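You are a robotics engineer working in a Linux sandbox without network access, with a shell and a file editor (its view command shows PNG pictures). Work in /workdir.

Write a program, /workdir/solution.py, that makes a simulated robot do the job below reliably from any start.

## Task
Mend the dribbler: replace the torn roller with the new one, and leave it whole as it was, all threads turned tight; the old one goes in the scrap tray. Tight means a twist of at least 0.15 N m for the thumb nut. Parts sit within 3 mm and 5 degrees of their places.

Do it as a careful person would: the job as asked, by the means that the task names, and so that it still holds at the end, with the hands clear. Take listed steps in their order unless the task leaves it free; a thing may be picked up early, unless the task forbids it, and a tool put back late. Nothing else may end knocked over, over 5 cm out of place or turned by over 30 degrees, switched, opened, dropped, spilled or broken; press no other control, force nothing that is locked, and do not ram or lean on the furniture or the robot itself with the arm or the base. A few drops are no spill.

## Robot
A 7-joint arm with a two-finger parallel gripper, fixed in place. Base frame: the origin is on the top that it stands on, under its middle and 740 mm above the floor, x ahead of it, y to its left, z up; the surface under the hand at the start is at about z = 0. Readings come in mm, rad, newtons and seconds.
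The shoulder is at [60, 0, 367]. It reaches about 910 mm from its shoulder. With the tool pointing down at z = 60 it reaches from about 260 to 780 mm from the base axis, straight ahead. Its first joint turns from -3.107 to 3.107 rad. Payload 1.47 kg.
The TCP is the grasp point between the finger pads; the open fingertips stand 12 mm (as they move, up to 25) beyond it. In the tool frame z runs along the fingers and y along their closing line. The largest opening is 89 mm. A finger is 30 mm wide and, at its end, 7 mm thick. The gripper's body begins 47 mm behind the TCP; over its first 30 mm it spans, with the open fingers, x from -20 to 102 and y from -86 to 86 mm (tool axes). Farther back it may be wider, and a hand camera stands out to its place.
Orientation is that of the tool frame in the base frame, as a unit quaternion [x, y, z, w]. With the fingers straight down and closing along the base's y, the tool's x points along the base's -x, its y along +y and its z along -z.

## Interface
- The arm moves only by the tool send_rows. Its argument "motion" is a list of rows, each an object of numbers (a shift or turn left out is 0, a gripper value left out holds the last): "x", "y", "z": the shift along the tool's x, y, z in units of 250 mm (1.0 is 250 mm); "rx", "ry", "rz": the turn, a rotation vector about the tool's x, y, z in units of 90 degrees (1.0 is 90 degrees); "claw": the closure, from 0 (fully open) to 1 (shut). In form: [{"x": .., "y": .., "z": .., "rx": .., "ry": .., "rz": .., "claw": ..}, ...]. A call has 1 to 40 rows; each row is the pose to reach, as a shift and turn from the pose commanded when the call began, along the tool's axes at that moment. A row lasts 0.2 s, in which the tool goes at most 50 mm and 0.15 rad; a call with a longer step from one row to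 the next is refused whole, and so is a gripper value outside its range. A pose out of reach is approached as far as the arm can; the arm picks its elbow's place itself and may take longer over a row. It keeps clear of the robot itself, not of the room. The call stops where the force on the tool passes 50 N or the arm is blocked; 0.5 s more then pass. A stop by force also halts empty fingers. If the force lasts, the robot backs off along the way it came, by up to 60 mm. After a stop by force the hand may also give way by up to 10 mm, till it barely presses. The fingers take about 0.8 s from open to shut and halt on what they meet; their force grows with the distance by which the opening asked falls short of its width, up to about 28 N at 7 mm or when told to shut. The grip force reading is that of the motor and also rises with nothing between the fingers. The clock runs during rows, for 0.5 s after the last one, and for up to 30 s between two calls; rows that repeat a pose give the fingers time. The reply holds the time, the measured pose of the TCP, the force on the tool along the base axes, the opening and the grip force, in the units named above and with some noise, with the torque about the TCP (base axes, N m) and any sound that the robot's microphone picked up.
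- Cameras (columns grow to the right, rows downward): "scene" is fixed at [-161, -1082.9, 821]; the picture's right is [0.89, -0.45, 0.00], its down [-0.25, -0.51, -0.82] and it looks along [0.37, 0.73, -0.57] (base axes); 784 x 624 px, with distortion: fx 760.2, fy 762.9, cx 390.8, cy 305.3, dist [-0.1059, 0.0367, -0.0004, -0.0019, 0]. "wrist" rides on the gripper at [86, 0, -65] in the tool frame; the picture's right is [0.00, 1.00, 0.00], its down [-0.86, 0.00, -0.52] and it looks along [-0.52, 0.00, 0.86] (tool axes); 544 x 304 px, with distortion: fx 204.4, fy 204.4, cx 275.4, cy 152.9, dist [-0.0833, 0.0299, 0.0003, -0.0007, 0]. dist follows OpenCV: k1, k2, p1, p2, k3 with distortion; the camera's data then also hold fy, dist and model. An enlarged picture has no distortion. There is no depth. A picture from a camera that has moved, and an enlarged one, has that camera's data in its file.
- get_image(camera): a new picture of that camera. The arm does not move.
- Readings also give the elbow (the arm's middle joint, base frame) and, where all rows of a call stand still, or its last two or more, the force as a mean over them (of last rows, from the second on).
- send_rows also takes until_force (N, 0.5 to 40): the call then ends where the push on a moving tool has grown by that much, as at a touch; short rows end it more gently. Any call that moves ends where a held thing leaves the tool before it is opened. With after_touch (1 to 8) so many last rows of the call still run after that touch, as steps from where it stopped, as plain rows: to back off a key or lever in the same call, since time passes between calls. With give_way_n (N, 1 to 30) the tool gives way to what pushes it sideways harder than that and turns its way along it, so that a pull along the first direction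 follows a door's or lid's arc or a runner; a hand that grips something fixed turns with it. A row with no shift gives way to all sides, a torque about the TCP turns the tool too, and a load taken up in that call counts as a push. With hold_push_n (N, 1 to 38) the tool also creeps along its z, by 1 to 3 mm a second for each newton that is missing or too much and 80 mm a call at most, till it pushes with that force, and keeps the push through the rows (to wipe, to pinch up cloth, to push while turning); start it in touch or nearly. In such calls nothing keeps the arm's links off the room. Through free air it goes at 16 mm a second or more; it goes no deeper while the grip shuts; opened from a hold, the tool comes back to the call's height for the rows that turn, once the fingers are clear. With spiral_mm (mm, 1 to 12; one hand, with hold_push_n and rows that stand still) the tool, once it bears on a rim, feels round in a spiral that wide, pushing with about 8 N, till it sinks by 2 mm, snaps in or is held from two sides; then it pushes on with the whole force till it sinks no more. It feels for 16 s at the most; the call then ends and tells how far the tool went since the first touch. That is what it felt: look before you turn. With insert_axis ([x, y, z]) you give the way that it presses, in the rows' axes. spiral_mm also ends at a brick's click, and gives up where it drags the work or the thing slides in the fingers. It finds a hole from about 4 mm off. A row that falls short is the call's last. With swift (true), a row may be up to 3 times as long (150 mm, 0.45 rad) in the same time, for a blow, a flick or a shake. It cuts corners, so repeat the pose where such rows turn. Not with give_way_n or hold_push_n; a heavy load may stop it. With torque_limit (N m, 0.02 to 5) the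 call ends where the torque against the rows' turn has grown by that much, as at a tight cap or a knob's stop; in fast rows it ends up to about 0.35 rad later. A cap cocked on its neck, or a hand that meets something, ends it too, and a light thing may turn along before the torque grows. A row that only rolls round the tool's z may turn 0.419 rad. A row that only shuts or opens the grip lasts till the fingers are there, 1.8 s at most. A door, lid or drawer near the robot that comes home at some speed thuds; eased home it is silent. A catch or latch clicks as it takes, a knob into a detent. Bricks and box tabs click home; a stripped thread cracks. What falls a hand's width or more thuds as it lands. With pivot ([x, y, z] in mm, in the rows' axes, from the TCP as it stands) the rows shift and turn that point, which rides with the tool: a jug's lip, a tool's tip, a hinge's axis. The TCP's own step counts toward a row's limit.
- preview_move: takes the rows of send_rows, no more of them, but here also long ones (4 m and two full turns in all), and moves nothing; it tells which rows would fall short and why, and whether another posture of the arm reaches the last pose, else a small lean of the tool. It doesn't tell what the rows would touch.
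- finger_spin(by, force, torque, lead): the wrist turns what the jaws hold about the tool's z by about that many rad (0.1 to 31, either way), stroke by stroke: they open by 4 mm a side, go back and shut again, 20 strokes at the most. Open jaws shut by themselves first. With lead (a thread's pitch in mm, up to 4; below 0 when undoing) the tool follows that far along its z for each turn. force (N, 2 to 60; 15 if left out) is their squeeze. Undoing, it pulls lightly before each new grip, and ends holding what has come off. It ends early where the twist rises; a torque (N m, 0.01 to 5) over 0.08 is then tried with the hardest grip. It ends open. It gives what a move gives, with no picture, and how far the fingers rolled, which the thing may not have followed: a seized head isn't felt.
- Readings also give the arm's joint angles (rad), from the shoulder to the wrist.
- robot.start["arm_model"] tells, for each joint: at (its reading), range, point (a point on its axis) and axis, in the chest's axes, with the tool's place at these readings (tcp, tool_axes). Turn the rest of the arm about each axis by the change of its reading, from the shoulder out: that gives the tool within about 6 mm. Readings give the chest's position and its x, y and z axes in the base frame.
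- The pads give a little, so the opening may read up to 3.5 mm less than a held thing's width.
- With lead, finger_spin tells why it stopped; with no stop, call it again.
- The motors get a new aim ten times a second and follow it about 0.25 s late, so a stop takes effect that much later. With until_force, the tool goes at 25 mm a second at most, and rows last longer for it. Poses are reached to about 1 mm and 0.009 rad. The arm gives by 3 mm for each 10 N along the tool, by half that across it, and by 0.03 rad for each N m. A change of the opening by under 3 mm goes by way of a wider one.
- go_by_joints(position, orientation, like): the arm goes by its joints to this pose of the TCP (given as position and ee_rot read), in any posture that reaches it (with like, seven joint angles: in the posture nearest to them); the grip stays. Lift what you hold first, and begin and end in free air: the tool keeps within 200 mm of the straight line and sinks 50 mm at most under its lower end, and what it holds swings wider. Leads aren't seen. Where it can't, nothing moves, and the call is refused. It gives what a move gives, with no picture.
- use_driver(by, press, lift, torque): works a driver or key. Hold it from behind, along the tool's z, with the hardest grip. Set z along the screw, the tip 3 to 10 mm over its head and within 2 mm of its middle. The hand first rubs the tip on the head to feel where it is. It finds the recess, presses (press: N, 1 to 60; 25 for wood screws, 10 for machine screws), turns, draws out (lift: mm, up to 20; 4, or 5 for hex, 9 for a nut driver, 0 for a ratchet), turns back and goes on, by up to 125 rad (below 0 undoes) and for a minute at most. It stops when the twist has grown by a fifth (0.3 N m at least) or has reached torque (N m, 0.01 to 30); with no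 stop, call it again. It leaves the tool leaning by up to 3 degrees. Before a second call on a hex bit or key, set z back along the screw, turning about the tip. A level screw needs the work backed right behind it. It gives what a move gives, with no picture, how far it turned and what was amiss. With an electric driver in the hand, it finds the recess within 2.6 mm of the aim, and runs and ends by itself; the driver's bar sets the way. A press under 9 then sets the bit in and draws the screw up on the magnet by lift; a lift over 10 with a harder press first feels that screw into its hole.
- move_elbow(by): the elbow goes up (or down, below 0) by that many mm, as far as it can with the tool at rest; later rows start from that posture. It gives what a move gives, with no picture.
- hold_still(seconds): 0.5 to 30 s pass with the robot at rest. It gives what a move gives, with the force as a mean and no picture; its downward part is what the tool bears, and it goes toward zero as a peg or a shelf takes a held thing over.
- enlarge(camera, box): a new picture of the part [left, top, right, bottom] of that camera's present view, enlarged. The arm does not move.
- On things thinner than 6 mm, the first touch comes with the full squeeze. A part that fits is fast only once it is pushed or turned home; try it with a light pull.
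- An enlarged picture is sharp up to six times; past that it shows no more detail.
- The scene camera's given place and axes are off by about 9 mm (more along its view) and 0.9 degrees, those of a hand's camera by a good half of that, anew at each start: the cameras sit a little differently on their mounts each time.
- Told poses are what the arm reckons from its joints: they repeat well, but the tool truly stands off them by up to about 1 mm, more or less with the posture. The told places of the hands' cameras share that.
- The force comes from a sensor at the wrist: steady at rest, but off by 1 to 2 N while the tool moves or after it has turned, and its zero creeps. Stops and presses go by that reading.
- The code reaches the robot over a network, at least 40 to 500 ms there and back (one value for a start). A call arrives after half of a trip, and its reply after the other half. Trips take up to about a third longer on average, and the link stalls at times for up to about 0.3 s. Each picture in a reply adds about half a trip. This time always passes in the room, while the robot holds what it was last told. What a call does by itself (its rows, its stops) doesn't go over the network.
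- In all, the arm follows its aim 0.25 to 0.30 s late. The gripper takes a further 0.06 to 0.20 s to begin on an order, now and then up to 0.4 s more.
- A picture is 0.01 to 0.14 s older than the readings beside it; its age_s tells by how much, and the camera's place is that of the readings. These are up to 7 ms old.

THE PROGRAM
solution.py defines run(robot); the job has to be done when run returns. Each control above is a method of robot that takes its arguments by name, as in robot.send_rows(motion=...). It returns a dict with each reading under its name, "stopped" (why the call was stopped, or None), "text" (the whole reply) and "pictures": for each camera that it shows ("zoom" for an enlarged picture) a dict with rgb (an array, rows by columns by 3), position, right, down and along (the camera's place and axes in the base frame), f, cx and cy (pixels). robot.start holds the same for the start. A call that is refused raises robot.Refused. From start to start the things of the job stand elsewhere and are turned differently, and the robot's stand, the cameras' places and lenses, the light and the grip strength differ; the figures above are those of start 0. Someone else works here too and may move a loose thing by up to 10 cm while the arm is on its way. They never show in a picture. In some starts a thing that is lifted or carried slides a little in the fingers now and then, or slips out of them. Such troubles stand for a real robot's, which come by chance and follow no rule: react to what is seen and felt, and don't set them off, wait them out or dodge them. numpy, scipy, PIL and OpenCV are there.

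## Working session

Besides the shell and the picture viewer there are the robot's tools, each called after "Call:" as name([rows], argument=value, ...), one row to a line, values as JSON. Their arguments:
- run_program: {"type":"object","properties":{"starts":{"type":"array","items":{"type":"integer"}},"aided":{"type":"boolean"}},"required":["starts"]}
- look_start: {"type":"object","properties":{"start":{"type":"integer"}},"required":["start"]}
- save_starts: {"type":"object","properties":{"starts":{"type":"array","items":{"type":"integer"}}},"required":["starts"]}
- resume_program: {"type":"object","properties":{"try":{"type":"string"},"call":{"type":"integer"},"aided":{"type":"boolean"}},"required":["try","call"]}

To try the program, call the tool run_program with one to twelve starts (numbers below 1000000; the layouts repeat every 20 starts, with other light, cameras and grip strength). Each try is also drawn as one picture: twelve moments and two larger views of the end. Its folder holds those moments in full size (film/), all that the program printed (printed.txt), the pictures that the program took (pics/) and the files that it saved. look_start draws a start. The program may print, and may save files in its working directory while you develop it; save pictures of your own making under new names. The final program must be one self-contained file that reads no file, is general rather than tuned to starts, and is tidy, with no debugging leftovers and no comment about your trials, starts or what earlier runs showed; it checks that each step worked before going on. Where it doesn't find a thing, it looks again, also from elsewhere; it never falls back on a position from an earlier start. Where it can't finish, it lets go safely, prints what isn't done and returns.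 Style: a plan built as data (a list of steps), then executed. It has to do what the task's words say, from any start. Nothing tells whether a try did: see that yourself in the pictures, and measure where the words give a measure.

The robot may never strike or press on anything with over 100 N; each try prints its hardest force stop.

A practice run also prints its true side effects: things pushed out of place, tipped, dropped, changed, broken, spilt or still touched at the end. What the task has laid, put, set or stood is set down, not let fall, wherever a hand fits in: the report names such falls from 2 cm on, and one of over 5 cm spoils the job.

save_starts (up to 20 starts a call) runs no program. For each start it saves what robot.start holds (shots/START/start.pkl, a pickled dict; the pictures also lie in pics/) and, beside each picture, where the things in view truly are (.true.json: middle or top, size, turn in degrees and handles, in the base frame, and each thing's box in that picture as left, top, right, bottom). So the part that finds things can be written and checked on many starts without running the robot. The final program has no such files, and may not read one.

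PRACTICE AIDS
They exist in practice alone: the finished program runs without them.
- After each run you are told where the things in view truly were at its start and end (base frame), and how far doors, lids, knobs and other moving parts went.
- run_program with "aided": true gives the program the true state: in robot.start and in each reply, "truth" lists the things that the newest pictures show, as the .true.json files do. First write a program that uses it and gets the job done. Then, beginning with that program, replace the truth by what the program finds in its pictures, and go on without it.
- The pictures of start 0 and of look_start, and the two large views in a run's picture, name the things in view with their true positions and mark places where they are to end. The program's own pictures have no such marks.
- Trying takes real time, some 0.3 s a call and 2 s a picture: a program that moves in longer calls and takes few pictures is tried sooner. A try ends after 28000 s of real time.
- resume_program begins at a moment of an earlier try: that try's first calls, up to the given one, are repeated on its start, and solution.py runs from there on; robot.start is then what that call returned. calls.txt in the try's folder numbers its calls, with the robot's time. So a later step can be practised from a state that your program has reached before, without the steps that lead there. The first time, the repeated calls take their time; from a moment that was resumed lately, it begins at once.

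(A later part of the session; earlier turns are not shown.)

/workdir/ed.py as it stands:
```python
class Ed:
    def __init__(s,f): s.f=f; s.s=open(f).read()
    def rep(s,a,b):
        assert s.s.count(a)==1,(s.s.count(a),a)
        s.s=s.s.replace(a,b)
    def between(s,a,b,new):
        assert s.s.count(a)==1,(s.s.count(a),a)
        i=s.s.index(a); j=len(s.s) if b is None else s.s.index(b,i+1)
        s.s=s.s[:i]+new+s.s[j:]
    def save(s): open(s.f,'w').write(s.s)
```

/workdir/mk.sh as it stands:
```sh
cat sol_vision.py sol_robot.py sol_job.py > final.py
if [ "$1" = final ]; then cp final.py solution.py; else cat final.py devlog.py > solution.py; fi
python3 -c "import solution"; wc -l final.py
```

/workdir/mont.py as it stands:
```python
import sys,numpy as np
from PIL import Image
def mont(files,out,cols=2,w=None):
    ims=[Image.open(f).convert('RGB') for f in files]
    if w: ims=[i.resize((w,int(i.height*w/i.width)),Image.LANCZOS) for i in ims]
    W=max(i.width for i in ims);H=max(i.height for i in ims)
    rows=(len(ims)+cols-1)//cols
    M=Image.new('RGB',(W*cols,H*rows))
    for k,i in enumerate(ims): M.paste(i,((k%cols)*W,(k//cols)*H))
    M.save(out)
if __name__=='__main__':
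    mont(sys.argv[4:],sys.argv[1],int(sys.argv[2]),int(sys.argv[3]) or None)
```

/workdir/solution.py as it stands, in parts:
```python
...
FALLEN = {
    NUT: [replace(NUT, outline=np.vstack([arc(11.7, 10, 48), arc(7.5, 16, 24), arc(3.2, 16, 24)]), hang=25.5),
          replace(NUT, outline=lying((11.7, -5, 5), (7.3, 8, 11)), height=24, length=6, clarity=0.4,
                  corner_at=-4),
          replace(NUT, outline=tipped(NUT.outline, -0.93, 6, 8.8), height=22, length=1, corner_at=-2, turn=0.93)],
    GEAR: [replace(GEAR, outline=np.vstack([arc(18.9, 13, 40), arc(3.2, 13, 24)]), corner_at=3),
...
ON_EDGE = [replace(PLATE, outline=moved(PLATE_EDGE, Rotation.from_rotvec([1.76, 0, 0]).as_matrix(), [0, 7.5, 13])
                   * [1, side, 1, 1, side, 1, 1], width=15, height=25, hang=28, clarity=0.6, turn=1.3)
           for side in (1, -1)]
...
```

```bash
cd /workdir; sed -n 421,820p sol_job.py; cat devdrop.py; cat devlog.py
```

```text
        """Move away a part that stands close by a place; tell whether there was one."""
        for part, lie in list(self.loose.items()):
            if part not in self.strayed and apart(lie.place, place) < 70 and not self.in_tray(lie.place):
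                self.park(part)
                return True
        return False

    def take_loose(self, part):
        """Lift a loose part. One that has fallen over is stood up first, in a freer place if need be."""
        for _ in range(9):
            if part in self.strayed:
                self.examine(part)
            lie = self.loose[part]
            if lie.shape is not part and not self.balked and self.turn_over(part):
                continue
            grip = self.roomiest_grip(part, lie)
            self.strayed.add(part)
            if grip.room < 2 and self.clear_around(lie.place):
                continue
            self.balked.append(grip.yaw)
            position = self.approach(part, grip)
            if position is None:
                self.balked.pop()
                continue
            self.close_on(lie, position[2])
            self.lift(part, self.sight(self.loose[part], 4) or self.loose[part])
            if lie.shape is part:
                return
            _, spot, yaw = self.turning_place(part, lie.shape)
            self.set_down(spot, yaw - (self.hold.turn if lie.shape.length else 0))
            self.strayed.add(part)
        raise Failure(f"the {part.name} cannot be got upright in the fingers")

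    def take(self, part):
        """Grip a part, on the dribbler or off it, and lift it clear."""
        if self.hold and self.hold.part is part:
            return
        self.put_away()
        if part in self.mounted:
            self.take_mounted(part)
        else:
            self.take_loose(part)

    def lose(self, part, place):
        self.loose[part] = Lie(part, self.grounded(place), 0.0)
        self.strayed.add(part)

    def lift(self, part, lie):
        arm = self.arm
        offset, turn = arm.axes.T @ (lie.place - arm.position), lie.yaw - arm.yaw
        self.hold, self.balked = Hold(part, lie.shape, offset, turn, arm.lean), []
        self.regrip = np.linalg.norm(offset - part.hang * UP) > 4.5 or not self.suits_seat(part, turn)
        if part in self.mounted:
            if arm.to_height(PIN_TOP + 4 + part.hang, step=5, until_force=15):
                self.hold = None
                raise Failure(f"the {part.name} does not come off")
            self.mounted.remove(part)
        self.loose.pop(part, None)
        self.strayed.discard(part)
        arm.to_height(self.clear_height())

    def turn_over(self, part):
        """Grip a fallen part aslant, tip the hand the other way and set it down; tell whether there was room."""
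        shape, place, yaw = self.loose[part]
        yaws = [yaw] if shape.length else self.arm.outward(place) + TURNING_TWISTS
        lies = [Lie(shape, place, yaw) for yaw in yaws]
        if part in (TORN, NEW):     # a roller's ends are alike
            lies.append(Lie(shape, place + 20 * heading(yaw), yaw + np.pi))
        lie = place[2] == 0 and self.roomiest_turn(part, lies)
        if lie:
            self.lose(part, lie.place - (0 if part is PLATE else 30) * heading(lie.yaw))
            self.balked = [lie.yaw]
            self.tip(lie)
            self.balked = []
        return bool(lie)

    def tip(self, lie):
        arm, shape, position = self.arm, lie.shape, slant_position(lie)
        self.travel(position, lie.yaw, 0.0, shape.width + 16)
        try:
            arm.move(arm.aim[0], lean=SLANT)
            arm.to_height(position[2] + shape.height + 10)
            if arm.feel_to(position[2] - 5, 4) and arm.position[2] > position[2] + 5:
                raise Failure(f"the slanted hand met something over the {shape.name}")
            arm.shift(1.5 * UP)
            arm.grip(shape.width)
            arm.to_height(55 + shape.length)
            arm.move(arm.aim[0], lean=SLANT - shape.turn)
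        finally:
            if arm.held_width:
                arm.feel_to(15, 4)
            arm.open(shape.width + 16)
            arm.to_height(self.clear_height())
            arm.move(arm.aim[0], lean=0.0)

    def tool_for(self, place):
        """Where the tool, turned as it is now, has the held part's foot at a place."""
        return place - self.arm.aim[1] @ self.hold.offset

    def set_down(self, place, yaw, tilt=0.0):
        """Stand the held part on what is at a place, and let go."""
        arm, (part, shape, offset, turn, lean) = self.arm, self.hold
        self.travel(place - tool_axes(yaw, lean + tilt) @ offset, yaw, lean + tilt)
        level = self.tool_for(place)[2]
        slide = max(shape.height - shape.hang + FINGER_CORNER[2] - 1, 12)    # the most that it can have sunk
        arm.to_height(level + 35)
        if not arm.feel_to(place[2] + 15, 4) or arm.position[2] > level + slide:
            self.table.avoid(place)
            raise Failure(f"the {part.name} did not come to rest at the expected height")
        self.loose[part] = Lie(shape, place, arm.yaw + turn)
        self.hold = None
        arm.open(shape.width + 16)
        arm.to_height(place[2] + shape.height + 50)

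    def park(self, part):
        """Take a part and stand it on a free place."""
        self.take(part)
        spot, (_, shape, _, turn, lean) = self.free_spot(part), self.hold
        if shape.length and abs(lean) < 0.1:
            yaw = self.along(Pose(spot, self.dribbler.yaw))
        else:
            yaw = self.roomiest_grip(part, Lie(replace(shape, length=0), spot, 0.0), [lean]).yaw
        self.set_down(spot - shape.length / 2 * heading(yaw + turn), yaw)
        found = self.sight(self.loose[part], 16)
        if not found:
            self.strayed.add(part)
            raise Failure(f"the {part.name} is not standing where it was put")
        self.loose[part] = found

    def scrap(self, part):
        """Set a part down in the tray."""
        arm = self.arm
        self.take(part)
        if abs(self.hold.lean) > 0.1:
            self.park(part)
            self.take(part)
        self.find_tray(self.tray.place)
        outward = arm.outward(self.tray.place)
        radius = arm.radius(self.tray.place)
        spot = self.tray.place + np.clip(np.clip(radius, 280, 640) - radius, -34, 34) * heading(outward)
        self.set_down(spot + TRAY_FLOOR * UP, outward, -0.11 if arm.radius(spot) < 260 else 0.0)
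        self.find_tray(self.tray.place)
        if not self.in_tray(spot):
            self.strayed.add(part)
            raise Failure(f"the tray is no longer around the place of the {part.name}")

    # ---- fitting parts

    def check_hold(self):
        """See whether the held part is still square in the fingers, and note how far it has slid and turned."""
        arm, (part, _, offset, turn, _) = self.arm, self.hold
        arm.rest()
        found = self.sight(Lie(part, arm.position + arm.axes @ offset, arm.yaw + turn), 10)
        if not found:
            return False
        ahead, aside, _ = arm.axes.T @ (found.place - arm.position) - offset
        # Seen from the camera's side, a part that has sunk looks shifted toward that side.
        slide = ahead * (CAMERA[2] + part.height - offset[2]) / (offset[0] + ahead - CAMERA[0]) if ahead > 1.2 else 0
        self.hold = self.hold._replace(offset=offset + [0, 0, slide], turn=found.yaw - arm.yaw)
        return -1.5 < ahead < 7 and abs(aside) < 1.5

    def hold_over(self, seat, yaw):
        hand = seat.yaw - self.hold.turn if seat.shape.length else self.along(seat) if yaw is None else yaw
        self.travel(seat.place - tool_axes(hand) @ self.hold.offset, hand)

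    def bring(self, part, yaw=None):
        """Hold a part over its seat, square in the fingers."""
        for _ in range(3):
            self.take(part)
            if self.hold.shape is part and not self.regrip:
                self.hold_over(self.seat(part), yaw)
                if self.check_hold():
                    self.hold_over(self.seat(part), yaw)
                    return
            self.park(part)
            self.strayed.add(part)
        raise Failure(f"the {part.name} does not stay square in the fingers")

    def seek_bore(self, level, force):
        self.arm.send([self.arm.aim] * 3, hold_push_n=8, spiral_mm=4)
        self.arm.move(self.arm.aim[0], lean=0.0)        # the spiral leaves the tool leaning a little
        self.arm.feel_to(level - 5, force)

    def lower_on_pin(self, part, foot, force):
        """Lower the held part over its pin until its foot is at a height, feeling for the bore if need be."""
        arm = self.arm
        level = self.tool_for(foot * UP)[2]
        arm.to_height(self.tool_for((PIN_TOP + 7) * UP)[2])
        arm.feel_to(level - 5, force)
        for slack in (1.7, 3.0):
            if arm.position[2] > level + slack:
                self.seek_bore(level, force)
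        if not -3.5 < arm.position[2] - level < 3.0:
            self.regrip = True
            raise Failure(f"the {part.name} does not go home")

    def fit(self, part):
        """Put a part on its seat and push it home."""
        self.bring(part)
        self.lower_on_pin(part, part.seat[1], 8)
        self.hold = None
        self.mounted.add(part)
        self.arm.open(part.width + 16)
        self.arm.to_height(CLEAR + 25)

    # ---- the thread

    def comes_free(self):
        """Try the gripped nut with a light pull."""
        arm = self.arm
        height = arm.aim[0][2]
        arm.to_height(height + 3)
        if arm.position[2] > height + 1.8:
            return True
        arm.to_height(height)
        return False

    def unscrew(self):
        arm, seat = self.arm, self.seat(NUT)
        if NUT not in self.mounted:
            return
        self.travel(seat.place, arm.outward(seat.place) - 2.3, 0.0, NUT.width + 12)
        arm.wind_to(2.3)
        level = seat.place[2] + NUT.hang
        if arm.feel_to(level, 8) and arm.position[2] > level + 3:
            raise Failure("the fingers met something on their way down to the nut")
        for stroke in range(14):
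            arm.grip(NUT.width)
            arm.shift(UP)
            arm.roll(-4.6)
            risen = min((stroke + 1) * PITCH * 4.6 / (2 * np.pi), THREAD + 0.5)
            arm.move(seat.place + (NUT.hang + risen) * UP)
            if self.comes_free():
                self.lift(NUT, Lie(NUT, seat.place * FLAT + (arm.position[2] - NUT.hang) * UP, arm.yaw))
                return
            arm.open(NUT.width + 10)
            arm.wind_to(2.3)
        raise Failure("the nut does not come off")

    def start_nut(self):
        """Set the nut on the stud and turn it until the thread holds it."""
        arm, seat = self.arm, self.seat(NUT)
        self.bring(NUT, arm.outward(seat.place) + 2.2)
        self.lower_on_pin(NUT, seat.place[2] + THREAD, 5)
        for _ in range(3):
            arm.to_height(arm.position[2] - 1.5)
            arm.roll(2.2 - arm.joints[6], torque_limit=0.1)
            arm.to_height(arm.position[2])
            if not self.comes_free():
                self.hold = None
                self.mounted.add(NUT)
                arm.open(NUT.width + 10)
                return
            arm.wind_to(-2.2)
            arm.feel_to(arm.position[2] - 8, 5)
            self.seek_bore(arm.position[2], 5)
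        self.regrip = True
        raise Failure("the thread does not take the nut")

    def regrip_nut(self, risen, wrist):
        arm, seat = self.arm, self.seat(NUT)
        if apart(arm.position, seat.place) > 5 or arm.position[2] > CLEAR + 10:
            self.travel(seat.place, arm.outward(seat.place) - wrist, 0.0, NUT.width + 12)
        arm.wind_to(wrist)
        arm.move(seat.place + (NUT.hang + risen) * UP, lean=0.0, step=10)
        arm.grip(NUT.width)

    def twist_nut(self, angle, torque):
        """Turn the nut slowly with a fresh grip, up to a torque; returns the twist that it bore."""
        arm = self.arm
        self.regrip_nut(0, -0.4)
        stopped, loaded = arm.roll(angle, step=0.02, torque_limit=torque), arm.twist
        arm.open(NUT.width + 10)
        return torque if stopped else loaded - arm.twist

    def run_down_nut(self):
        """Turn the nut stroke by stroke until it bears on the plate."""
        arm = self.arm
        for stroke in range(18):
            self.regrip_nut(max(THREAD - 0.56 * (stroke + 1), 0), -2.2)
            arm.shift(-0.6 * UP)
            stopped = arm.roll(4.4, torque_limit=0.13)
            arm.open(NUT.width + 10)
            # The sensor's zero shifts over a long stroke, so a short one has to bear the stop out.
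            if stopped and self.twist_nut(0.78, SNUG) > 0.06:
                return
        raise Failure("the nut does not come down on the plate")

    def tighten_nut(self):
        self.twist_nut(0.78, TIGHT)
        if all(self.twist_nut(0.2, PROOF) < PROOF for _ in range(3)):
            self.run_down_nut()
            raise Failure("the nut still gave way under the twist")

    def inspect(self):
        """Draw the hand clear and see that the nut and the plate are down in their places."""
        arm = self.arm
        self.travel(self.middle() + 170 * UP, arm.outward(self.middle()) + next(self.sides), 0.0, 50)
        for part in (NUT, PLATE):
            seat = self.seat(part)
            view = self.eyes.zoom(seat.place + part.height * UP, 24)
            found = view.match(BUSH if part is PLATE else part.outline, seat.place, 8)
            if found.score < 0.8 * part.clarity or apart(found.place, seat.place) > 1.5:
                raise Failure(f"the {part.name} is not down in its place")
        arm.to_height(CLEAR + 130)

    # ---- trouble

    def recover(self):
        """Come back to a safe state: over everything, with a free part held or with open fingers."""
        arm = self.arm
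        if self.hold and not arm.held_width:
            part, self.hold = self.hold.part, None
            self.lose(part, arm.position)
            if apart(arm.position, self.seat(part).place) < 8:
                self.mounted.add(part)      # it has likely slid down its pin
        if not self.hold and arm.opening > 2:
            arm.open(max(arm.opening, 20) + 12)
        if arm.position[2] < self.clear_height():
            arm.to_height(self.clear_height(), step=15)

    def put_away(self):
        if self.hold:
            spot = self.free_spot(self.hold.part)
            self.set_down(spot, self.arm.outward(spot))

    def withdraw(self):
        if self.arm.held_width:
            self.arm.feel_to(15, 4)
        self.hold = None
        self.arm.open(max(self.arm.opening, 20) + 12)
        self.arm.to_height(max(self.arm.position[2], CLEAR + 130))


# The steps after a vital one depend on it.
Step = namedtuple("Step", "title action parts vital", defaults=((), True))

PLAN = [
    Step("find the dribbler", Job.find_dribbler),
    Step("measure the dribbler", Job.measure_dribbler),
    Step("find the tray and the new roller", Job.survey),
    Step("unscrew the thumb nut", Job.unscrew),
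    Step("lay the thumb nut aside", Job.park, [NUT]),
    Step("lay the side plate aside", Job.park, [PLATE]),
    Step("lay the drive gear aside", Job.park, [GEAR]),
    Step("take the torn roller off", Job.take, [TORN]),
    Step("put the torn roller in the scrap tray", Job.scrap, [TORN], vital=False),
    Step("fit the new roller", Job.fit, [NEW]),
    Step("fit the drive gear", Job.fit, [GEAR]),
    Step("fit the side plate", Job.fit, [PLATE]),
    Step("start the thumb nut on its thread", Job.start_nut),
    Step("run the thumb nut down", Job.run_down_nut),
    Step("tighten the thumb nut", Job.tighten_nut),
    Step("check the dribbler with the hand clear", Job.inspect),
]
TRIES = 6


def attempt(robot, title, action, *arguments):
    """Run an action and tell whether it worked."""
    try:
        action(*arguments)
    except (Failure, robot.Refused) as trouble:
        print(f"{title}: {trouble}")
        return False
    return True


def carry_out(robot, job, step):
    """Try a step until it works or has hit something twice. If it fails, end with the hand empty and clear."""
    job.arm.bumps = 0
    for _ in range(TRIES):
        if attempt(robot, step.title, step.action, job, *step.parts):
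            return True
        any(attempt(robot, "draw back", job.recover) for _ in range(2))
        if job.arm.bumps > 1:
            break
    any(attempt(robot, "set down what is held", job.put_away) for _ in range(TRIES))
    attempt(robot, "let go", job.withdraw)
    return False


def run(robot):
    job, undone = Job(robot), []
    for index, step in enumerate(PLAN):
        if not carry_out(robot, job, step):
            undone += PLAN[index:] if step.vital else [step]
            if step.vital:
                break
    if undone:
        print("Not done: " + "; ".join(step.title for step in undone))
    else:
        print("The dribbler is mended and the torn roller is in the scrap tray.")

# ---- test: let parts fall on purpose, then let the program cope
def true_of(job,part):
    job.arm.rest()
    return [(t['tilt'],[int(x) for x in (np.array(t['centre'])-board_of(job.dribbler).place)@turned(job.dribbler.yaw)]) for t in job.arm.robot.last['truth'] or [] if t['name']==part.name]
def drop(job,part):
    rng=np.random.default_rng(int(abs(job.dribbler.place[0])*1000)+job.arm.robot.n)
    a=job.arm; job.take(part); start=a.aim[0]
    goal=job.seat(part).place if apart(start,job.middle())>60 else job.tray.place if part is TORN else job.free_spot(part)
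    goal=goal*FLAT+start[2]*UP; way=(goal-start)/np.linalg.norm(goal-start)
    a.move(start+rng.uniform(0.15,0.8)*(goal-start),a.outward(goal)+rng.uniform(-1,1),rng.uniform(-0.3,0.4))
    a.held_width=None
    a.move(a.aim[0]+way*rng.uniform(30,100),opening=part.width+14,step=rng.uniform(15,35))
    a.move(a.aim[0],lean=0.)
    job.hold=None; job.lose(part,a.position)
    print('\nDROP',part.name.split()[0],'n',a.robot.n,true_of(job,part),end='; ')
_ex=Job.examine
def _e(s,part):
    _ex(s,part); l=s.loose[part]
    print('ex',([part]+FALLEN[part]).index(l.shape),[t[0] for t in true_of(s,part)],s.arm.robot.n,end='; ')
Job.examine=_e
def once(part):
    done=[]
    def f(job):
        if not done:
            done.append(1); drop(job,part)
    return Step('drop '+part.name,f)
def before(title,step): PLAN.insert([p[0] for p in PLAN].index(title),step)
before("lay the thumb nut aside",once(NUT))
before("lay the side plate aside",once(PLATE))
before("lay the drive gear aside",once(GEAR))
before("put the torn roller in the scrap tray",once(TORN))
before("fit the new roller",once(NEW))
before("fit the drive gear",once(GEAR))
before("fit the side plate",once(PLATE))
before("start the thumb nut on its thread",once(NUT))


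# ---- development logging (not part of the final program)
import json, sys, traceback
class Log:
    def __init__(s,robot): s.robot=robot; s.start=robot.start; s.Refused=robot.Refused; s.f=open('log.jsonl','w'); s.n=0; s.last=robot.start
    def __getattr__(s,name):
        def f(**k):
            st=[x.name for x in traceback.extract_stack() if x.name not in('run','attempt','carry_out','f','send','send_rows','_run','<lambda>','<genexpr>','more','move')]
            tag='.'.join(st[st.index('run0')+1:] if 'run0' in st else st[-4:])
            r=getattr(s.robot,name)(**k); s.n+=1
            if 'position' in r: s.last=r
            pic=None
            for c,p in r.get('pictures',{}).items():
                pic=f'p{s.n:03d}_{tag}'
                cv2.imwrite(pic+'.png',p['rgb'][:,:,::-1])
                json.dump(dict(cam={a:(b.tolist() if hasattr(b,'tolist') else b) for a,b in p.items() if a!='rgb'},camera=k.get('camera'),truth=r.get('truth'),pos=s.last['position'],q=s.last['ee_rot'],w=s.last['grip_width'],fix=JOB[0].eyes.corrections['wrist'].tolist()),open(pic+'.json','w'))
            s.f.write(json.dumps(dict(n=s.n,call=name,tag=tag,pic=pic,opt={a:b for a,b in k.items() if a!='motion'},**{a:r.get(a) for a in ('time','position','ee_rot','grip_width','gripper_force','contact_force','wrist_torque','joint angles','stopped','truth')},heard=[l for l in r['text'].split('\n') if 'heard' in l or 'sound' in l]))+'\n'); s.f.flush()
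            return r
        return f
JOB=[]
_init=Job.__init__
def _i(s,r): JOB.append(s); _init(s,r)
Job.__init__=_i
_match=View.match
def _m(s,outline,near,reach,*a,**k):
    r=_match(s,outline,near,reach,*a,**k)
    open('match.txt','a').write(f"{JOB[0].arm.robot.n} {len(outline)} near {np.round(near,1)} d {np.round((r.place-near)[:2],1)} yaw {np.degrees(r.yaw):.1f} q {r.score:.2f}\n"); return r
View.match=_m
_run=run
def run0(robot): _run(robot)
def run(robot):
    L=Log(robot)
    try: run0(L)
    except Exception: print(traceback.format_exc()[-900:])
    print('t',L.last['time'],'calls',L.n)
```

```bash
cd /workdir; python3 - <<'E'
from ed import Ed
e=Ed('devdrop.py')
e.rep("print('ex',([part]+FALLEN[part]).index(l.shape),","al=[part]+FALLEN[part]+ON_EDGE\n    print('ex',al.index(l.shape) if l.shape in al else 'P',")
e.save()
E
sh mk.sh; cat devdrop.py >> solution.py; python3 -c "import solution"; grep -n "al=" -A2 devdrop.py; grep -c . /tmp/s.txt; cat /tmp/n.txt | awk '{print $6,$7}' | sort | uniq -c
```

```text
1529 final.py
9:    goal=job.seat(part).place if apart(start,job.middle())>60 else job.tray.place if part is TORN else job.free_spot(part)
10:    goal=goal*FLAT+start[2]*UP; way=(goal-start)/np.linalg.norm(goal-start)
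11-    a.move(start+rng.uniform(0.15,0.8)*(goal-start),a.outward(goal)+rng.uniform(-1,1),rng.uniform(-0.3,0.4))
12-    a.held_width=None
--
20:    al=[part]+FALLEN[part]+ON_EDGE
21-    print('ex',al.index(l.shape) if l.shape in al else 'P',[t[0] for t in true_of(s,part)],s.arm.robot.n,end='; ')
22-Job.examine=_e
97
      2 -> 0
      2 -> 1
      1 -> 2
     86 -> None
      2 0 ->
      5 90 ->
```

Call:
run_program(starts=[502,510,540,551,554,565], aided=true)

```text
start 502: the program ran to its end; ended at 797 s after 351 calls; force stops 0; side effects: dribbler nut on the floor; picture: runs/033_start502/film.png
truly, at the start (base frame, mm): new roller middle [294.0, -248.0, 28.0], turned -167.0 degrees; drive gear middle [230.0, -425.0, 84.0], turned 90.0 degrees; side plate middle [230.0, -401.0, 98.0], turned 90.0 degrees; thumb nut middle [230.0, -377.0, 104.0], turned 90.0 degrees; torn roller middle [230.0, -425.0, 49.0], turned 90.0 degrees; scrap tray top [304.0, -597.0, 4.0], turned 117.0 degrees
truly, at the end (base frame, mm): new roller middle [294.0, -248.0, 28.0], turned -167.0 degrees; drive gear middle [230.0, -425.0, 84.0], turned 90.0 degrees; side plate middle [230.0, -401.0, 98.0], turned 90.0 degrees; torn roller middle [230.0, -425.0, 49.0], turned 90.0 degrees; scrap tray top [304.0, -597.0, 4.0], turned 117.0 degrees; leaflet middle [-36.0, -467.0, 133.0], turned 98.0 degrees; scrap tray middle [304.0, -597.0, 15.0], turned 117.0 degrees

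DROP thumb n 107 [(51, [-245, -684, -729])]; ex P [51] 136; lay the thumb nut aside: the thumb nut is not in sight
lay the thumb nut aside: the fingers closed to 4 mm instead of 24 mm
ex P [51] 226; lay the thumb nut aside: the thumb nut is not in sight
lay the thumb nut aside: the fingers closed to 4 mm instead of 24 mm
lay the thumb nut aside: the thumb nut is not in sight
lay the thumb nut aside: the fingers closed to 4 mm instead of 24 mm
Not done: lay the thumb nut aside; drop side plate; lay the side plate aside; drop drive gear; lay the drive gear aside; take the torn roller off; drop torn roller; put the torn roller in the scrap tray; drop new roller; fit the new roller; drop drive gear; fit the drive gear; drop side plate; fit the side plate; drop thumb nut; start the thumb nut on its thread; run the thumb nut down; tighten the thumb nut; check the dribbler with the hand clear
t 797.2 calls 351

start 510: the program ran to its end; ended at 751 s after 338 calls; force stops 0; side effects: none; picture: runs/033_start510/film.png
truly, at the start (base frame, mm): new roller middle [82.0, -473.0, 28.0], turned -166.0 degrees; drive gear middle [220.0, -325.0, 84.0], turned -90.0 degrees; side plate middle [220.0, -349.0, 98.0], turned -90.0 degrees; thumb nut middle [220.0, -373.0, 104.0], turned -90.0 degrees; torn roller middle [220.0, -325.0, 49.0], turned -90.0 degrees; scrap tray top [167.0, -173.0, 4.0], turned -67.0 degrees; scrap tray middle [167.0, -173.0, 15.0], turned -67.0 degrees; leaflet middle [381.0, -471.0, 133.0], turned -94.0 degrees
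truly, at the end (base frame, mm): new roller middle [82.0, -473.0, 28.0], turned -166.0 degrees; drive gear middle [220.0, -325.0, 84.0], turned -90.0 degrees; side plate middle [179.0, -231.0, 13.0], turned 25.0 degrees; thumb nut middle [83.0, -349.0, 8.0], turned 16.0 degrees; torn roller middle [220.0, -325.0, 49.0], turned -90.0 degrees; scrap tray top [157.0, -161.0, 4.0], turned -65.0 degrees; scrap tray middle [157.0, -161.0, 15.0], turned -65.0 degrees; leaflet middle [381.0, -471.0, 133.0], turned -94.0 degrees

DROP thumb n 106 [(0, [-45, -189, 7])]; ex 0 [0] 127; 
DROP side n 152 [(101, [-100, -30, 11])]; ex 4 [101] 175; lay the side plate aside: the fingers closed to 18 mm instead of 15 mm
ex 4 [90] 206; lay the side plate aside: the fingers closed to 18 mm instead of 15 mm
ex 4 [90] 235; lay the side plate aside: the fingers closed to 18 mm instead of 15 mm
ex 3 [90] 265; lay the side plate aside: the fingers closed to 8 mm instead of 15 mm
ex 3 [90] 295; lay the side plate aside: the fingers closed to 8 mm instead of 15 mm
ex 3 [90] 326; lay the side plate aside: the fingers closed to 8 mm instead of 15 mm
Not done: lay the side plate aside; drop drive gear; lay the drive gear aside; take the torn roller off; drop torn roller; put the torn roller in the scrap tray; drop new roller; fit the new roller; drop drive gear; fit the drive gear; drop side plate; fit the side plate; drop thumb nut; start the thumb nut on its thread; run the thumb nut down; tighten the thumb nut; check the dribbler with the hand clear
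t 751.3 calls 338

start 540: the program ran to its end; ended at 2348 s after 1038 calls; force stops 0; side effects: roller torn was dropped, not set down; picture: runs/033_start540/film.png
truly, at the start (base frame, mm): new roller middle [286.0, -412.0, 28.0], turned -154.0 degrees; drive gear middle [270.0, -275.0, 84.0], turned -90.0 degrees; side plate middle [270.0, -299.0, 98.0], turned -90.0 degrees; thumb nut middle [270.0, -323.0, 104.0], turned -90.0 degrees; torn roller middle [270.0, -275.0, 49.0], turned -90.0 degrees; scrap tray top [276.0, -35.0, 4.0], turned -102.0 degrees; leaflet middle [505.0, -308.0, 133.0], turned -92.0 degrees; scrap tray middle [276.0, -35.0, 15.0], turned -102.0 degrees
truly, at the end (base frame, mm): new roller middle [270.0, -275.0, 49.0], turned 121.0 degrees; drive gear middle [270.0, -275.0, 84.0], turned 37.0 degrees; side plate middle [270.0, -299.0, 98.0], turned -90.0 degrees; thumb nut middle [270.0, -323.0, 104.0], turned -69.0 degrees; torn roller middle [256.0, -259.0, 22.0], turned 143.0 degrees; scrap tray top [276.0, -35.0, 4.0], turned -102.0 degrees; leaflet middle [505.0, -308.0, 133.0], turned -92.0 degrees; scrap tray middle [276.0, -35.0, 15.0], turned -102.0 degrees

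DROP thumb n 107 [(180, [141, -73, 8])]; ex P [180] 115; ex P [180] 125; ex P [180] 135; ex 1 [180] 164; ex 1 [180] 187; ex 2 [90] 210; ex 2 [90] 235; ex 0 [0] 258; 
DROP side n 285 [(0, [-37, -99, 8])]; ex 0 [0] 309; 
DROP drive n 334 [(0, [3, -77, 7])]; ex 0 [0] 355; 
DROP torn n 380 [(90, [-98, -36, 10])]; ex 1 [90] 403; put the torn roller in the scrap tray: the part slipped out of the fingers
put the torn roller in the scrap tray: the torn roller is not in sight
put the torn roller in the scrap tray: the fingers closed to 6 mm instead of 20 mm
ex 1 [90] 506; put the torn roller in the scrap tray: the hand met something over the torn roller
ex 1 [90] 519; put the torn roller in the scrap tray: the hand met something over the torn roller
ex 1 [90] 532; put the torn roller in the scrap tray: the hand met something over the torn roller

DROP new n 553 [(33, [51, 13, 39])]; ex P [33] 577; ex P [33] 604; fit the new roller: the part slipped out of the fingers
ex 1 [90] 638; ex 1 [90] 663; ex 0 [180] 684; 
DROP drive n 714 [(0, [-2, -47, 19])]; ex P [0] 736; fit the drive gear: the hand met something over the drive gear
ex 0 [0] 749; ex 0 [0] 773; 
DROP side n 802 [(0, [16, -100, 8])]; ex 0 [0] 824; ex 0 [0] 847; 
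DROP thumb n 877 [(180, [-56, -111, 8])]; ex 1 [180] 899; ex 1 [180] 921; ex 0 [0] 943; Not done: put the torn roller in the scrap tray
t 2347.4 calls 1038

start 551: the program ran to its end; ended at 1431 s after 801 calls; force stops 0; side effects: none; picture: runs/033_start551/film.png
truly, at the start (base frame, mm): new roller middle [550.0, -344.0, 28.0], turned -107.0 degrees; drive gear middle [492.0, -180.0, 84.0], turned -45.0 degrees; side plate middle [508.0, -197.0, 98.0], turned -45.0 degrees; thumb nut middle [525.0, -214.0, 104.0], turned -45.0 degrees; torn roller middle [492.0, -180.0, 49.0], turned -45.0 degrees; scrap tray top [339.0, -146.0, 4.0], turned -49.0 degrees; leaflet middle [651.0, 58.0, 133.0], turned -58.0 degrees; scrap tray middle [339.0, -146.0, 15.0], turned -49.0 degrees
truly, at the end (base frame, mm): new roller middle [492.0, -180.0, 49.0], turned -150.0 degrees; drive gear middle [492.0, -180.0, 84.0], turned -8.0 degrees; side plate middle [390.0, -431.0, 12.0], turned -159.0 degrees; thumb nut middle [371.0, -343.0, 8.0], turned -156.0 degrees; torn roller middle [339.0, -144.0, 32.0], turned 138.0 degrees; scrap tray top [339.0, -146.0, 4.0], turned -49.0 degrees; scrap tray middle [339.0, -146.0, 15.0], turned -49.0 degrees

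DROP thumb n 107 [(180, [48, -122, 8])]; ex 1 [180] 130; ex 1 [180] 152; ex 2 [90] 173; ex 0 [0] 195; 
DROP side n 220 [(0, [-52, 69, 8])]; ex 0 [0] 228; 
DROP drive n 254 [(180, [72, -105, 7])]; ex 1 [180] 277; ex 1 [180] 301; ex 2 [90] 321; ex 2 [90] 344; ex 0 [0] 365; 
DROP torn n 390 [(90, [-117, 60, 10])]; ex 1 [90] 417; ex 1 [90] 442; ex 0 [180] 463; 
DROP new n 495 [(90, [-28, -128, 10])]; ex 1 [90] 518; ex 1 [90] 543; ex 1 [90] 567; ex 0 [180] 587; 
DROP drive n 617 [(180, [-7, -109, 7])]; ex 1 [180] 639; ex 1 [180] 665; ex 2 [90] 687; ex 0 [0] 709; 
DROP side n 739 [(101, [-28, 133, 12])]; ex 4 [101] 766; fit the side plate: a pose is out of reach
fit the side plate: a pose is out of reach
fit the side plate: a pose is out of reach
fit the side plate: a pose is out of reach
fit the side plate: a pose is out of reach
fit the side plate: a pose is out of reach
Not done: fit the side plate; drop thumb nut; start the thumb nut on its thread; run the thumb nut down; tighten the thumb nut; check the dribbler with the hand clear
t 1431.4 calls 801

start 554: the program ran to its end; ended at 3073 s after 1499 calls; force stops 0; side effects: roller torn was dropped, not set down; picture: runs/033_start554/film.png
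truly, at the start (base frame, mm): new roller middle [452.0, -31.0, 28.0], turned -68.0 degrees; drive gear middle [375.0, 170.0, 84.0], turned 0.0 degrees; side plate middle [399.0, 170.0, 98.0], turned 0.0 degrees; thumb nut middle [423.0, 170.0, 104.0], turned 0.0 degrees; torn roller middle [375.0, 170.0, 49.0], turned 0.0 degrees; scrap tray top [227.0, 184.0, 4.0], turned 7.0 degrees; leaflet middle [352.0, 384.0, 133.0], turned -1.0 degrees; scrap tray middle [227.0, 184.0, 15.0], turned 7.0 degrees
truly, at the end (base frame, mm): new roller middle [375.0, 170.0, 49.0], turned 160.0 degrees; drive gear middle [375.0, 170.0, 84.0], turned 139.0 degrees; side plate middle [399.0, 170.0, 98.0], turned 0.0 degrees; thumb nut middle [423.0, 170.0, 104.0], turned 138.0 degrees; torn roller middle [302.0, 214.0, 10.0], turned 4.0 degrees; scrap tray top [224.0, 184.0, 4.0], turned 8.0 degrees; leaflet middle [352.0, 384.0, 133.0], turned -1.0 degrees; scrap tray middle [224.0, 184.0, 15.0], turned 8.0 degrees

DROP thumb n 107 [(51, [94, -55, 11])]; ex P [51] 129; ex 3 [52] 153; ex 3 [52] 177; ex 0 [0] 197; 
DROP side n 222 [(0, [80, -99, 8])]; ex P [0] 231; ex 0 [0] 255; 
DROP drive n 280 [(153, [4, -106, 10])]; ex P [153] 300; ex 1 [180] 322; ex 2 [90] 344; ex 2 [90] 368; ex 0 [0] 389; 
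DROP torn n 414 [(90, [-98, 43, 10])]; ex 1 [90] 441; ex 1 [90] 451; ex 1 [90] 461; put the torn roller in the scrap tray: the fingers met something on their way down to the torn roller
ex 1 [90] 477; ex 1 [90] 487; ex 1 [90] 497; ex 1 [90] 507; ex 1 [90] 517; ex 1 [90] 527; ex 1 [90] 537; ex 1 [90] 547; ex 1 [90] 557; put the torn roller in the scrap tray: the torn roller cannot be got upright in the fingers
ex 1 [90] 569; ex 1 [90] 579; ex 1 [90] 589; ex 1 [90] 599; ex 1 [90] 609; ex 1 [90] 619; ex 1 [90] 629; ex 1 [90] 639; ex 1 [90] 649; put the torn roller in the scrap tray: the torn roller cannot be got upright in the fingers
ex 1 [90] 661; ex 1 [90] 671; ex 1 [90] 681; ex 1 [90] 691; ex 1 [90] 701; ex 1 [90] 711; ex 1 [90] 721; ex 1 [90] 731; ex 1 [90] 741; put the torn roller in the scrap tray: the torn roller cannot be got upright in the fingers
ex 1 [90] 753; ex 1 [90] 763; ex 1 [90] 773; ex 1 [90] 783; ex 1 [90] 793; ex 1 [90] 803; ex 1 [90] 813; ex 1 [90] 823; ex 1 [90] 833; put the torn roller in the scrap tray: the torn roller cannot be got upright in the fingers
ex 1 [90] 845; ex 1 [90] 855; ex 1 [90] 865; ex 1 [90] 875; ex 1 [90] 885; ex 1 [90] 895; ex 1 [90] 905; ex 1 [90] 915; ex 1 [90] 925; put the torn roller in the scrap tray: the torn roller cannot be got upright in the fingers

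DROP new n 944 [(90, [91, -80, 10])]; ex 1 [90] 965; ex 1 [90] 989; ex 1 [90] 1013; ex 0 [180] 1034; 
DROP drive n 1067 [(180, [-11, -89, 7])]; ex 1 [180] 1087; ex 1 [180] 1110; ex 2 [90] 1131; ex 2 [90] 1154; fit the drive gear: the part slipped out of the fingers
ex 0 [0] 1173; 
DROP side n 1205 [(0, [56, -175, 8])]; ex 0 [0] 1225; ex 0 [0] 1254; fit the side plate: the part slipped out of the fingers
ex 0 [0] 1271; ex 2 [90] 1299; ex 2 [90] 1322; ex 0 [0] 1343; 
DROP thumb n 1356 [(0, [116, -140, 8])]; ex 0 [0] 1378; ex 0 [0] 1405; Not done: put the torn roller in the scrap tray
t 3072.9 calls 1499

start 565: the program ran to its end; ended at 1317 s after 716 calls; force stops 0; side effects: none; picture: runs/033_start565/film.png
truly, at the start (base frame, mm): new roller middle [431.0, -187.0, 28.0], turned -14.0 degrees; drive gear middle [527.0, -145.0, 84.0], turned -45.0 degrees; side plate middle [544.0, -162.0, 98.0], turned -45.0 degrees; thumb nut middle [561.0, -179.0, 104.0], turned -45.0 degrees; torn roller middle [527.0, -145.0, 49.0], turned -45.0 degrees; scrap tray top [409.0, 35.0, 4.0], turned -72.0 degrees; scrap tray middle [409.0, 35.0, 15.0], turned -72.0 degrees
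truly, at the end (base frame, mm): new roller middle [487.0, -117.0, 22.0], turned 148.0 degrees; drive gear middle [391.0, -113.0, 7.0], turned -108.0 degrees; side plate middle [526.0, -317.0, 8.0], turned -36.0 degrees; thumb nut middle [455.0, -270.0, 8.0], turned 64.0 degrees; torn roller middle [408.0, 36.0, 32.0], turned 140.0 degrees; scrap tray top [409.0, 35.0, 4.0], turned -72.0 degrees; scrap tray middle [409.0, 35.0, 15.0], turned -72.0 degrees; leaflet middle [735.0, 82.0, 133.0], turned -51.0 degrees

DROP thumb n 107 [(15, [26, -62, 10])]; ex P [15] 115; ex 0 [0] 138; 
DROP side n 163 [(169, [-197, -79, 5])]; ex 2 [169] 183; ex 2 [169] 206; ex 0 [0] 226; 
DROP drive n 253 [(180, [-144, -44, 7])]; ex 1 [180] 275; ex 1 [180] 297; ex 2 [90] 317; ex 2 [90] 339; ex 0 [0] 359; ex 0 [0] 383; 
DROP torn n 409 [(90, [-52, 183, 10])]; ex 1 [90] 429; put the torn roller in the scrap tray: the fingers met something on their way down to the torn roller
ex 1 [90] 448; put the torn roller in the scrap tray: the fingers met something on their way down to the torn roller
ex 1 [90] 480; ex 1 [90] 503; ex 0 [180] 523; 
DROP new n 558 [(90, [-72, -8, 22])]; ex P [90] 580; fit the new roller: the fingers met something on their way down to the new roller
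ex P [90] 611; fit the new roller: the fingers met something on their way down to the new roller
ex P [90] 641; fit the new roller: the fingers met something on their way down to the new roller
ex P [90] 671; fit the new roller: the fingers met something on their way down to the new roller
ex 1 [90] 688; fit the new roller: the fingers met something on their way down to the new roller
ex 1 [90] 705; fit the new roller: the fingers met something on their way down to the new roller
Not done: fit the new roller; drop drive gear; fit the drive gear; drop side plate; fit the side plate; drop thumb nut; start the thumb nut on its thread; run the thumb nut down; tighten the thumb nut; check the dribbler with the hand clear
t 1316.8 calls 716
```

```bash
cd /workdir; cat show.py; python3 show.py 033_start554 430 36 "torn roller" | cut -c1-220; ls runs/033_start554 | grep -E "^p4[3-6][0-9].*png"
```

```text
import json,sys,numpy as np
from scipy.spatial.transform import Rotation as Rot
d,a,b=sys.argv[1],sys.argv[2],sys.argv[3];names=sys.argv[4:]
L=[json.loads(l) for l in open(f'runs/{d}/log.jsonl')]
if not a.isdigit(): k=[r['n'] for r in L if a in r['tag']][0]; a,b=k,k+int(b)
for r in L:
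    if int(a)<=r['n']<=int(b):
        T=' '.join(f"{t['name'].split()[0]}{[int(x) for x in t['centre']]}y{t['yaw']:.0f}t{t['tilt']}" for t in r['truth'] or [] if any(n in t['name'] for n in names) and 'centre' in t)
        tag='.'.join(r['tag'].split('.')[-3:])
        if r['position']: print(r['n'],tag[-34:],r['position'],'w',r['grip_width'],'F',np.round(r['contact_force']).astype(int).tolist(),'Tz',r['wrist_torque'][2],'j7',round(r['joint angles'][6],1),'STOP' if r['stopped'] else '',T,r['heard'] or '')
        else: print(r['n'],tag[-34:],T)
p431_scrap.take.take_loose._e.examine.look_round.zoom.png
p433_scrap.take.take_loose._e.examine.look_round.zoom.png
p436_scrap.take.take_loose._e.examine.look_round.zoom.png
p438_scrap.take.take_loose._e.examine.look_round.zoom.png
p440_scrap.take.take_loose._e.examine.look_round.zoom.png
p444_scrap.take.take_loose.approach.sight.zoom.png
p446_scrap.take.take_loose._e.examine.look_round.zoom.png
p448_scrap.take.take_loose._e.examine.look_round.zoom.png
p450_scrap.take.take_loose._e.examine.look_round.zoom.png
p454_scrap.take.take_loose.approach.sight.zoom.png
p456_scrap.take.take_loose._e.examine.look_round.zoom.png
p458_scrap.take.take_loose._e.examine.look_round.zoom.png
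p460_scrap.take.take_loose._e.examine.look_round.zoom.png
p463_scrap.take.take_loose.approach.sight.zoom.png
p465_scrap.take.take_loose.approach.sight.zoom.png
```

```bash
cd /workdir; python3 show.py 033_start554 436 482 "torn roller" | cut -c1-200; grep -E "^(44[0-9]|45[0-9]|46[0-9]|48[0-9]) " runs/033_start554/match.txt | tail -30; cd runs/033_start554; python3 ../../mont.py ../../m.png 3 520 p436*png p438*png p440*png p444*png p463*png p465*png p480*png
```

```text
436 examine.look_round.zoom torn[302, 214, 10]y4t90
437 examine.look_round.travel [301.9, 211.2, 154.2] w 60.1 F [0, 0, 0] Tz 0.0 j7 0.0  torn[302, 214, 10]y4t90 
438 examine.look_round.zoom torn[302, 214, 10]y4t90
439 examine.look_round.travel [301.5, 211.6, 154.5] w 60.1 F [0, 0, 0] Tz 0.0 j7 2.0  torn[302, 214, 10]y4t90 
440 examine.look_round.zoom torn[302, 214, 10]y4t90
441 _e.true_of.rest [301.6, 211.5, 154.5] w 60.1 F [0, 0, 0] Tz 0.0 j7 2.0  torn[302, 214, 10]y4t90 
442 take_loose.approach.travel [302.7, 206.0, 154.3] w 36.0 F [0, 0, 0] Tz 0.0 j7 -0.5  torn[302, 214, 10]y4t90 
443 take_loose.approach.travel [303.6, 205.3, 154.7] w 36.0 F [0, 0, 0] Tz -0.01 j7 -0.9  torn[302, 214, 10]y4t90 
444 approach.sight.zoom torn[302, 214, 10]y4t90
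445 examine.look_round.travel [303.2, 205.0, 154.2] w 60.1 F [1, 0, 1] Tz -0.02 j7 -1.9  torn[302, 214, 10]y4t90 
446 examine.look_round.zoom torn[302, 214, 10]y4t90
447 examine.look_round.travel [303.6, 205.0, 154.4] w 60.1 F [0, 0, 0] Tz 0.0 j7 0.0  torn[302, 214, 10]y4t90 
448 examine.look_round.zoom torn[302, 214, 10]y4t90
449 examine.look_round.travel [303.5, 205.1, 154.7] w 60.1 F [0, 0, 0] Tz 0.0 j7 2.0  torn[302, 214, 10]y4t90 
450 examine.look_round.zoom torn[302, 214, 10]y4t90
451 _e.true_of.rest [303.6, 205.1, 154.7] w 60.1 F [0, 0, 0] Tz 0.0 j7 2.0  torn[302, 214, 10]y4t90 
452 take_loose.approach.travel [303.4, 205.2, 154.8] w 36.0 F [0, 0, 0] Tz 0.0 j7 -0.5  torn[302, 214, 10]y4t90 
453 take_loose.approach.travel [303.4, 205.2, 154.6] w 36.0 F [1, 0, 0] Tz -0.01 j7 -0.9  torn[302, 214, 10]y4t90 
454 approach.sight.zoom torn[302, 214, 10]y4t90
455 examine.look_round.travel [303.0, 205.4, 155.0] w 60.1 F [1, 0, 2] Tz -0.02 j7 -1.9  torn[302, 214, 10]y4t90 
456 examine.look_round.zoom torn[302, 214, 10]y4t90
457 examine.look_round.travel [303.3, 205.6, 154.7] w 60.1 F [0, 0, 0] Tz 0.0 j7 0.0  torn[302, 214, 10]y4t90 
458 examine.look_round.zoom torn[302, 214, 10]y4t90
459 examine.look_round.travel [303.5, 205.5, 154.3] w 60.1 F [0, 0, 0] Tz 0.0 j7 2.0  torn[302, 214, 10]y4t90 
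460 examine.look_round.zoom torn[302, 214, 10]y4t90
461 _e.true_of.rest [303.5, 205.5, 154.4] w 60.1 F [0, 0, 0] Tz 0.0 j7 2.0  torn[302, 214, 10]y4t90 
462 take_loose.approach.travel [301.6, 224.9, 154.2] w 36.0 F [0, 0, 0] Tz -0.01 j7 2.2  torn[302, 214, 10]y4t90 
463 approach.sight.zoom torn[302, 214, 10]y4t90
464 take.take_loose.approach [301.7, 225.5, 61.4] w 36.0 F [0, 0, 0] Tz 0.01 j7 2.3  torn[302, 214, 10]y4t90 
465 approach.sight.zoom torn[302, 214, 10]y4t90
466 take.take_loose.approach [301.6, 225.3, 61.5] w 36.0 F [0, 0, 0] Tz 0.0 j7 2.3  torn[302, 214, 10]y4t90 
467 close_on.feel_to.to_height [303.4, 225.6, 54.6] w 36.0 F [0, 0, 2] Tz 0.0 j7 2.3 STOP torn[302, 214, 10]y4t90 
468 recover.open [302.5, 225.2, 54.3] w 48.0 F [0, 0, 0] Tz -0.01 j7 2.3  torn[302, 214, 10]y4t90 
469 recover.to_height [302.1, 225.1, 154.8] w 48.0 F [0, 0, 0] Tz 0.0 j7 2.2  torn[302, 214, 10]y4t90 
470 examine.look_round.travel [301.9, 225.2, 154.1] w 60.1 F [0, 0, 0] Tz 0.0 j7 -0.3  torn[302, 214, 10]y4t90 
471 examine.look_round.travel [301.9, 225.4, 154.1] w 60.1 F [0, 0, 1] Tz -0.02 j7 -2.0  torn[302, 214, 10]y4t90 
472 examine.look_round.zoom torn[302, 214, 10]y4t90
473 examine.look_round.travel [302.4, 224.7, 154.6] w 60.1 F [0, 0, 0] Tz 0.01 j7 0.0  torn[302, 214, 10]y4t90 
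474 examine.look_round.zoom torn[302, 214, 10]y4t90
475 examine.look_round.travel [302.3, 225.0, 154.2] w 60.1 F [-1, 0, 0] Tz 0.0 j7 2.0  torn[302, 214, 10]y4t90 
476 examine.look_round.zoom torn[302, 214, 10]y4t90
477 _e.true_of.rest [302.4, 224.9, 154.2] w 60.1 F [-1, 0, 0] Tz 0.0 j7 2.0  torn[302, 214, 10]y4t90 
478 take_loose.approach.travel [302.0, 224.8, 154.5] w 36.0 F [0, 0, 0] Tz 0.0 j7 -0.5  torn[302, 214, 10]y4t90 
479 take_loose.approach.travel [302.0, 224.8, 154.4] w 36.0 F [0, 0, 0] Tz 0.0 j7 -0.9  torn[302, 214, 10]y4t90 
480 approach.sight.zoom torn[302, 214, 10]y4t90
481 examine.look_round.travel [301.8, 225.1, 155.1] w 60.1 F [0, 0, 1] Tz -0.03 j7 -2.0  torn[302, 214, 10]y4t90 
482 examine.look_round.zoom torn[302, 214, 10]y4t90
440 80 near [301.1 210.7   0. ] d [7.9 9.6] yaw 0.0 q 0.09
440 80 near [309.  220.2   0. ] d [-0.1  0.3] yaw 0.0 q 0.08
440 134 near [301.1 210.7   0. ] d [ 0.5 13.9] yaw 274.3 q 0.63
440 134 near [301.6 224.5   0. ] d [0.1 0. ] yaw 274.1 q 0.56
440 134 near [303.9 194.6   0. ] d [-0.7 10. ] yaw 454.0 q 0.56
444 134 near [303.2 204.6   0. ] d [-2.7 -1. ] yaw 457.0 q 0.47
450 80 near [303.2 204.6   0. ] d [  6.2 -17.1] yaw 0.0 q 0.11
450 80 near [309.3 187.5   0. ] d [-0.7 -0.3] yaw 0.0 q 0.08
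450 134 near [303.2 204.6   0. ] d [-0.1  0.2] yaw 94.3 q 0.62
450 134 near [303.1 204.9   0. ] d [ 0.  -0.1] yaw 94.1 q 0.57
450 134 near [300.8 234.8   0. ] d [  0.9 -10.1] yaw 274.1 q 0.58
454 134 near [303.1 204.8   0. ] d [-2.7 -1.5] yaw 97.0 q 0.47
460 80 near [303.1 204.8   0. ] d [  6.8 -18.4] yaw 0.0 q 0.11
460 80 near [309.9 186.4   0. ] d [-1.3 -2.2] yaw 0.0 q 0.11
460 134 near [303.1 204.8   0. ] d [0.  0.1] yaw 94.3 q 0.62
460 134 near [303.2 204.9   0. ] d [ 0.1 -0. ] yaw 94.2 q 0.58
460 134 near [300.9 234.8   0. ] d [  0.8 -10. ] yaw 274.2 q 0.58
463 134 near [301.7 224.8   0. ] d [0.  0.4] yaw 274.3 q 0.62
465 134 near [301.8 225.2   0. ] d [ 0.1 -0.5] yaw 274.1 q 0.50
480 134 near [301.8 224.3   0. ] d [-0.4 -0.4] yaw 273.2 q 0.44
486 80 near [301.8 224.3   0. ] d [15.4 -5.6] yaw 0.0 q 0.12
486 80 near [317.2 218.7   0. ] d [0.1 0.3] yaw 0.0 q 0.09
486 134 near [301.8 224.3   0. ] d [-0.4  0.1] yaw 274.3 q 0.69
486 134 near [301.4 224.5   0. ] d [0.2 0. ] yaw 274.2 q 0.64
486 134 near [303.7 194.6   0. ] d [-0.6 10. ] yaw 454.2 q 0.64
```

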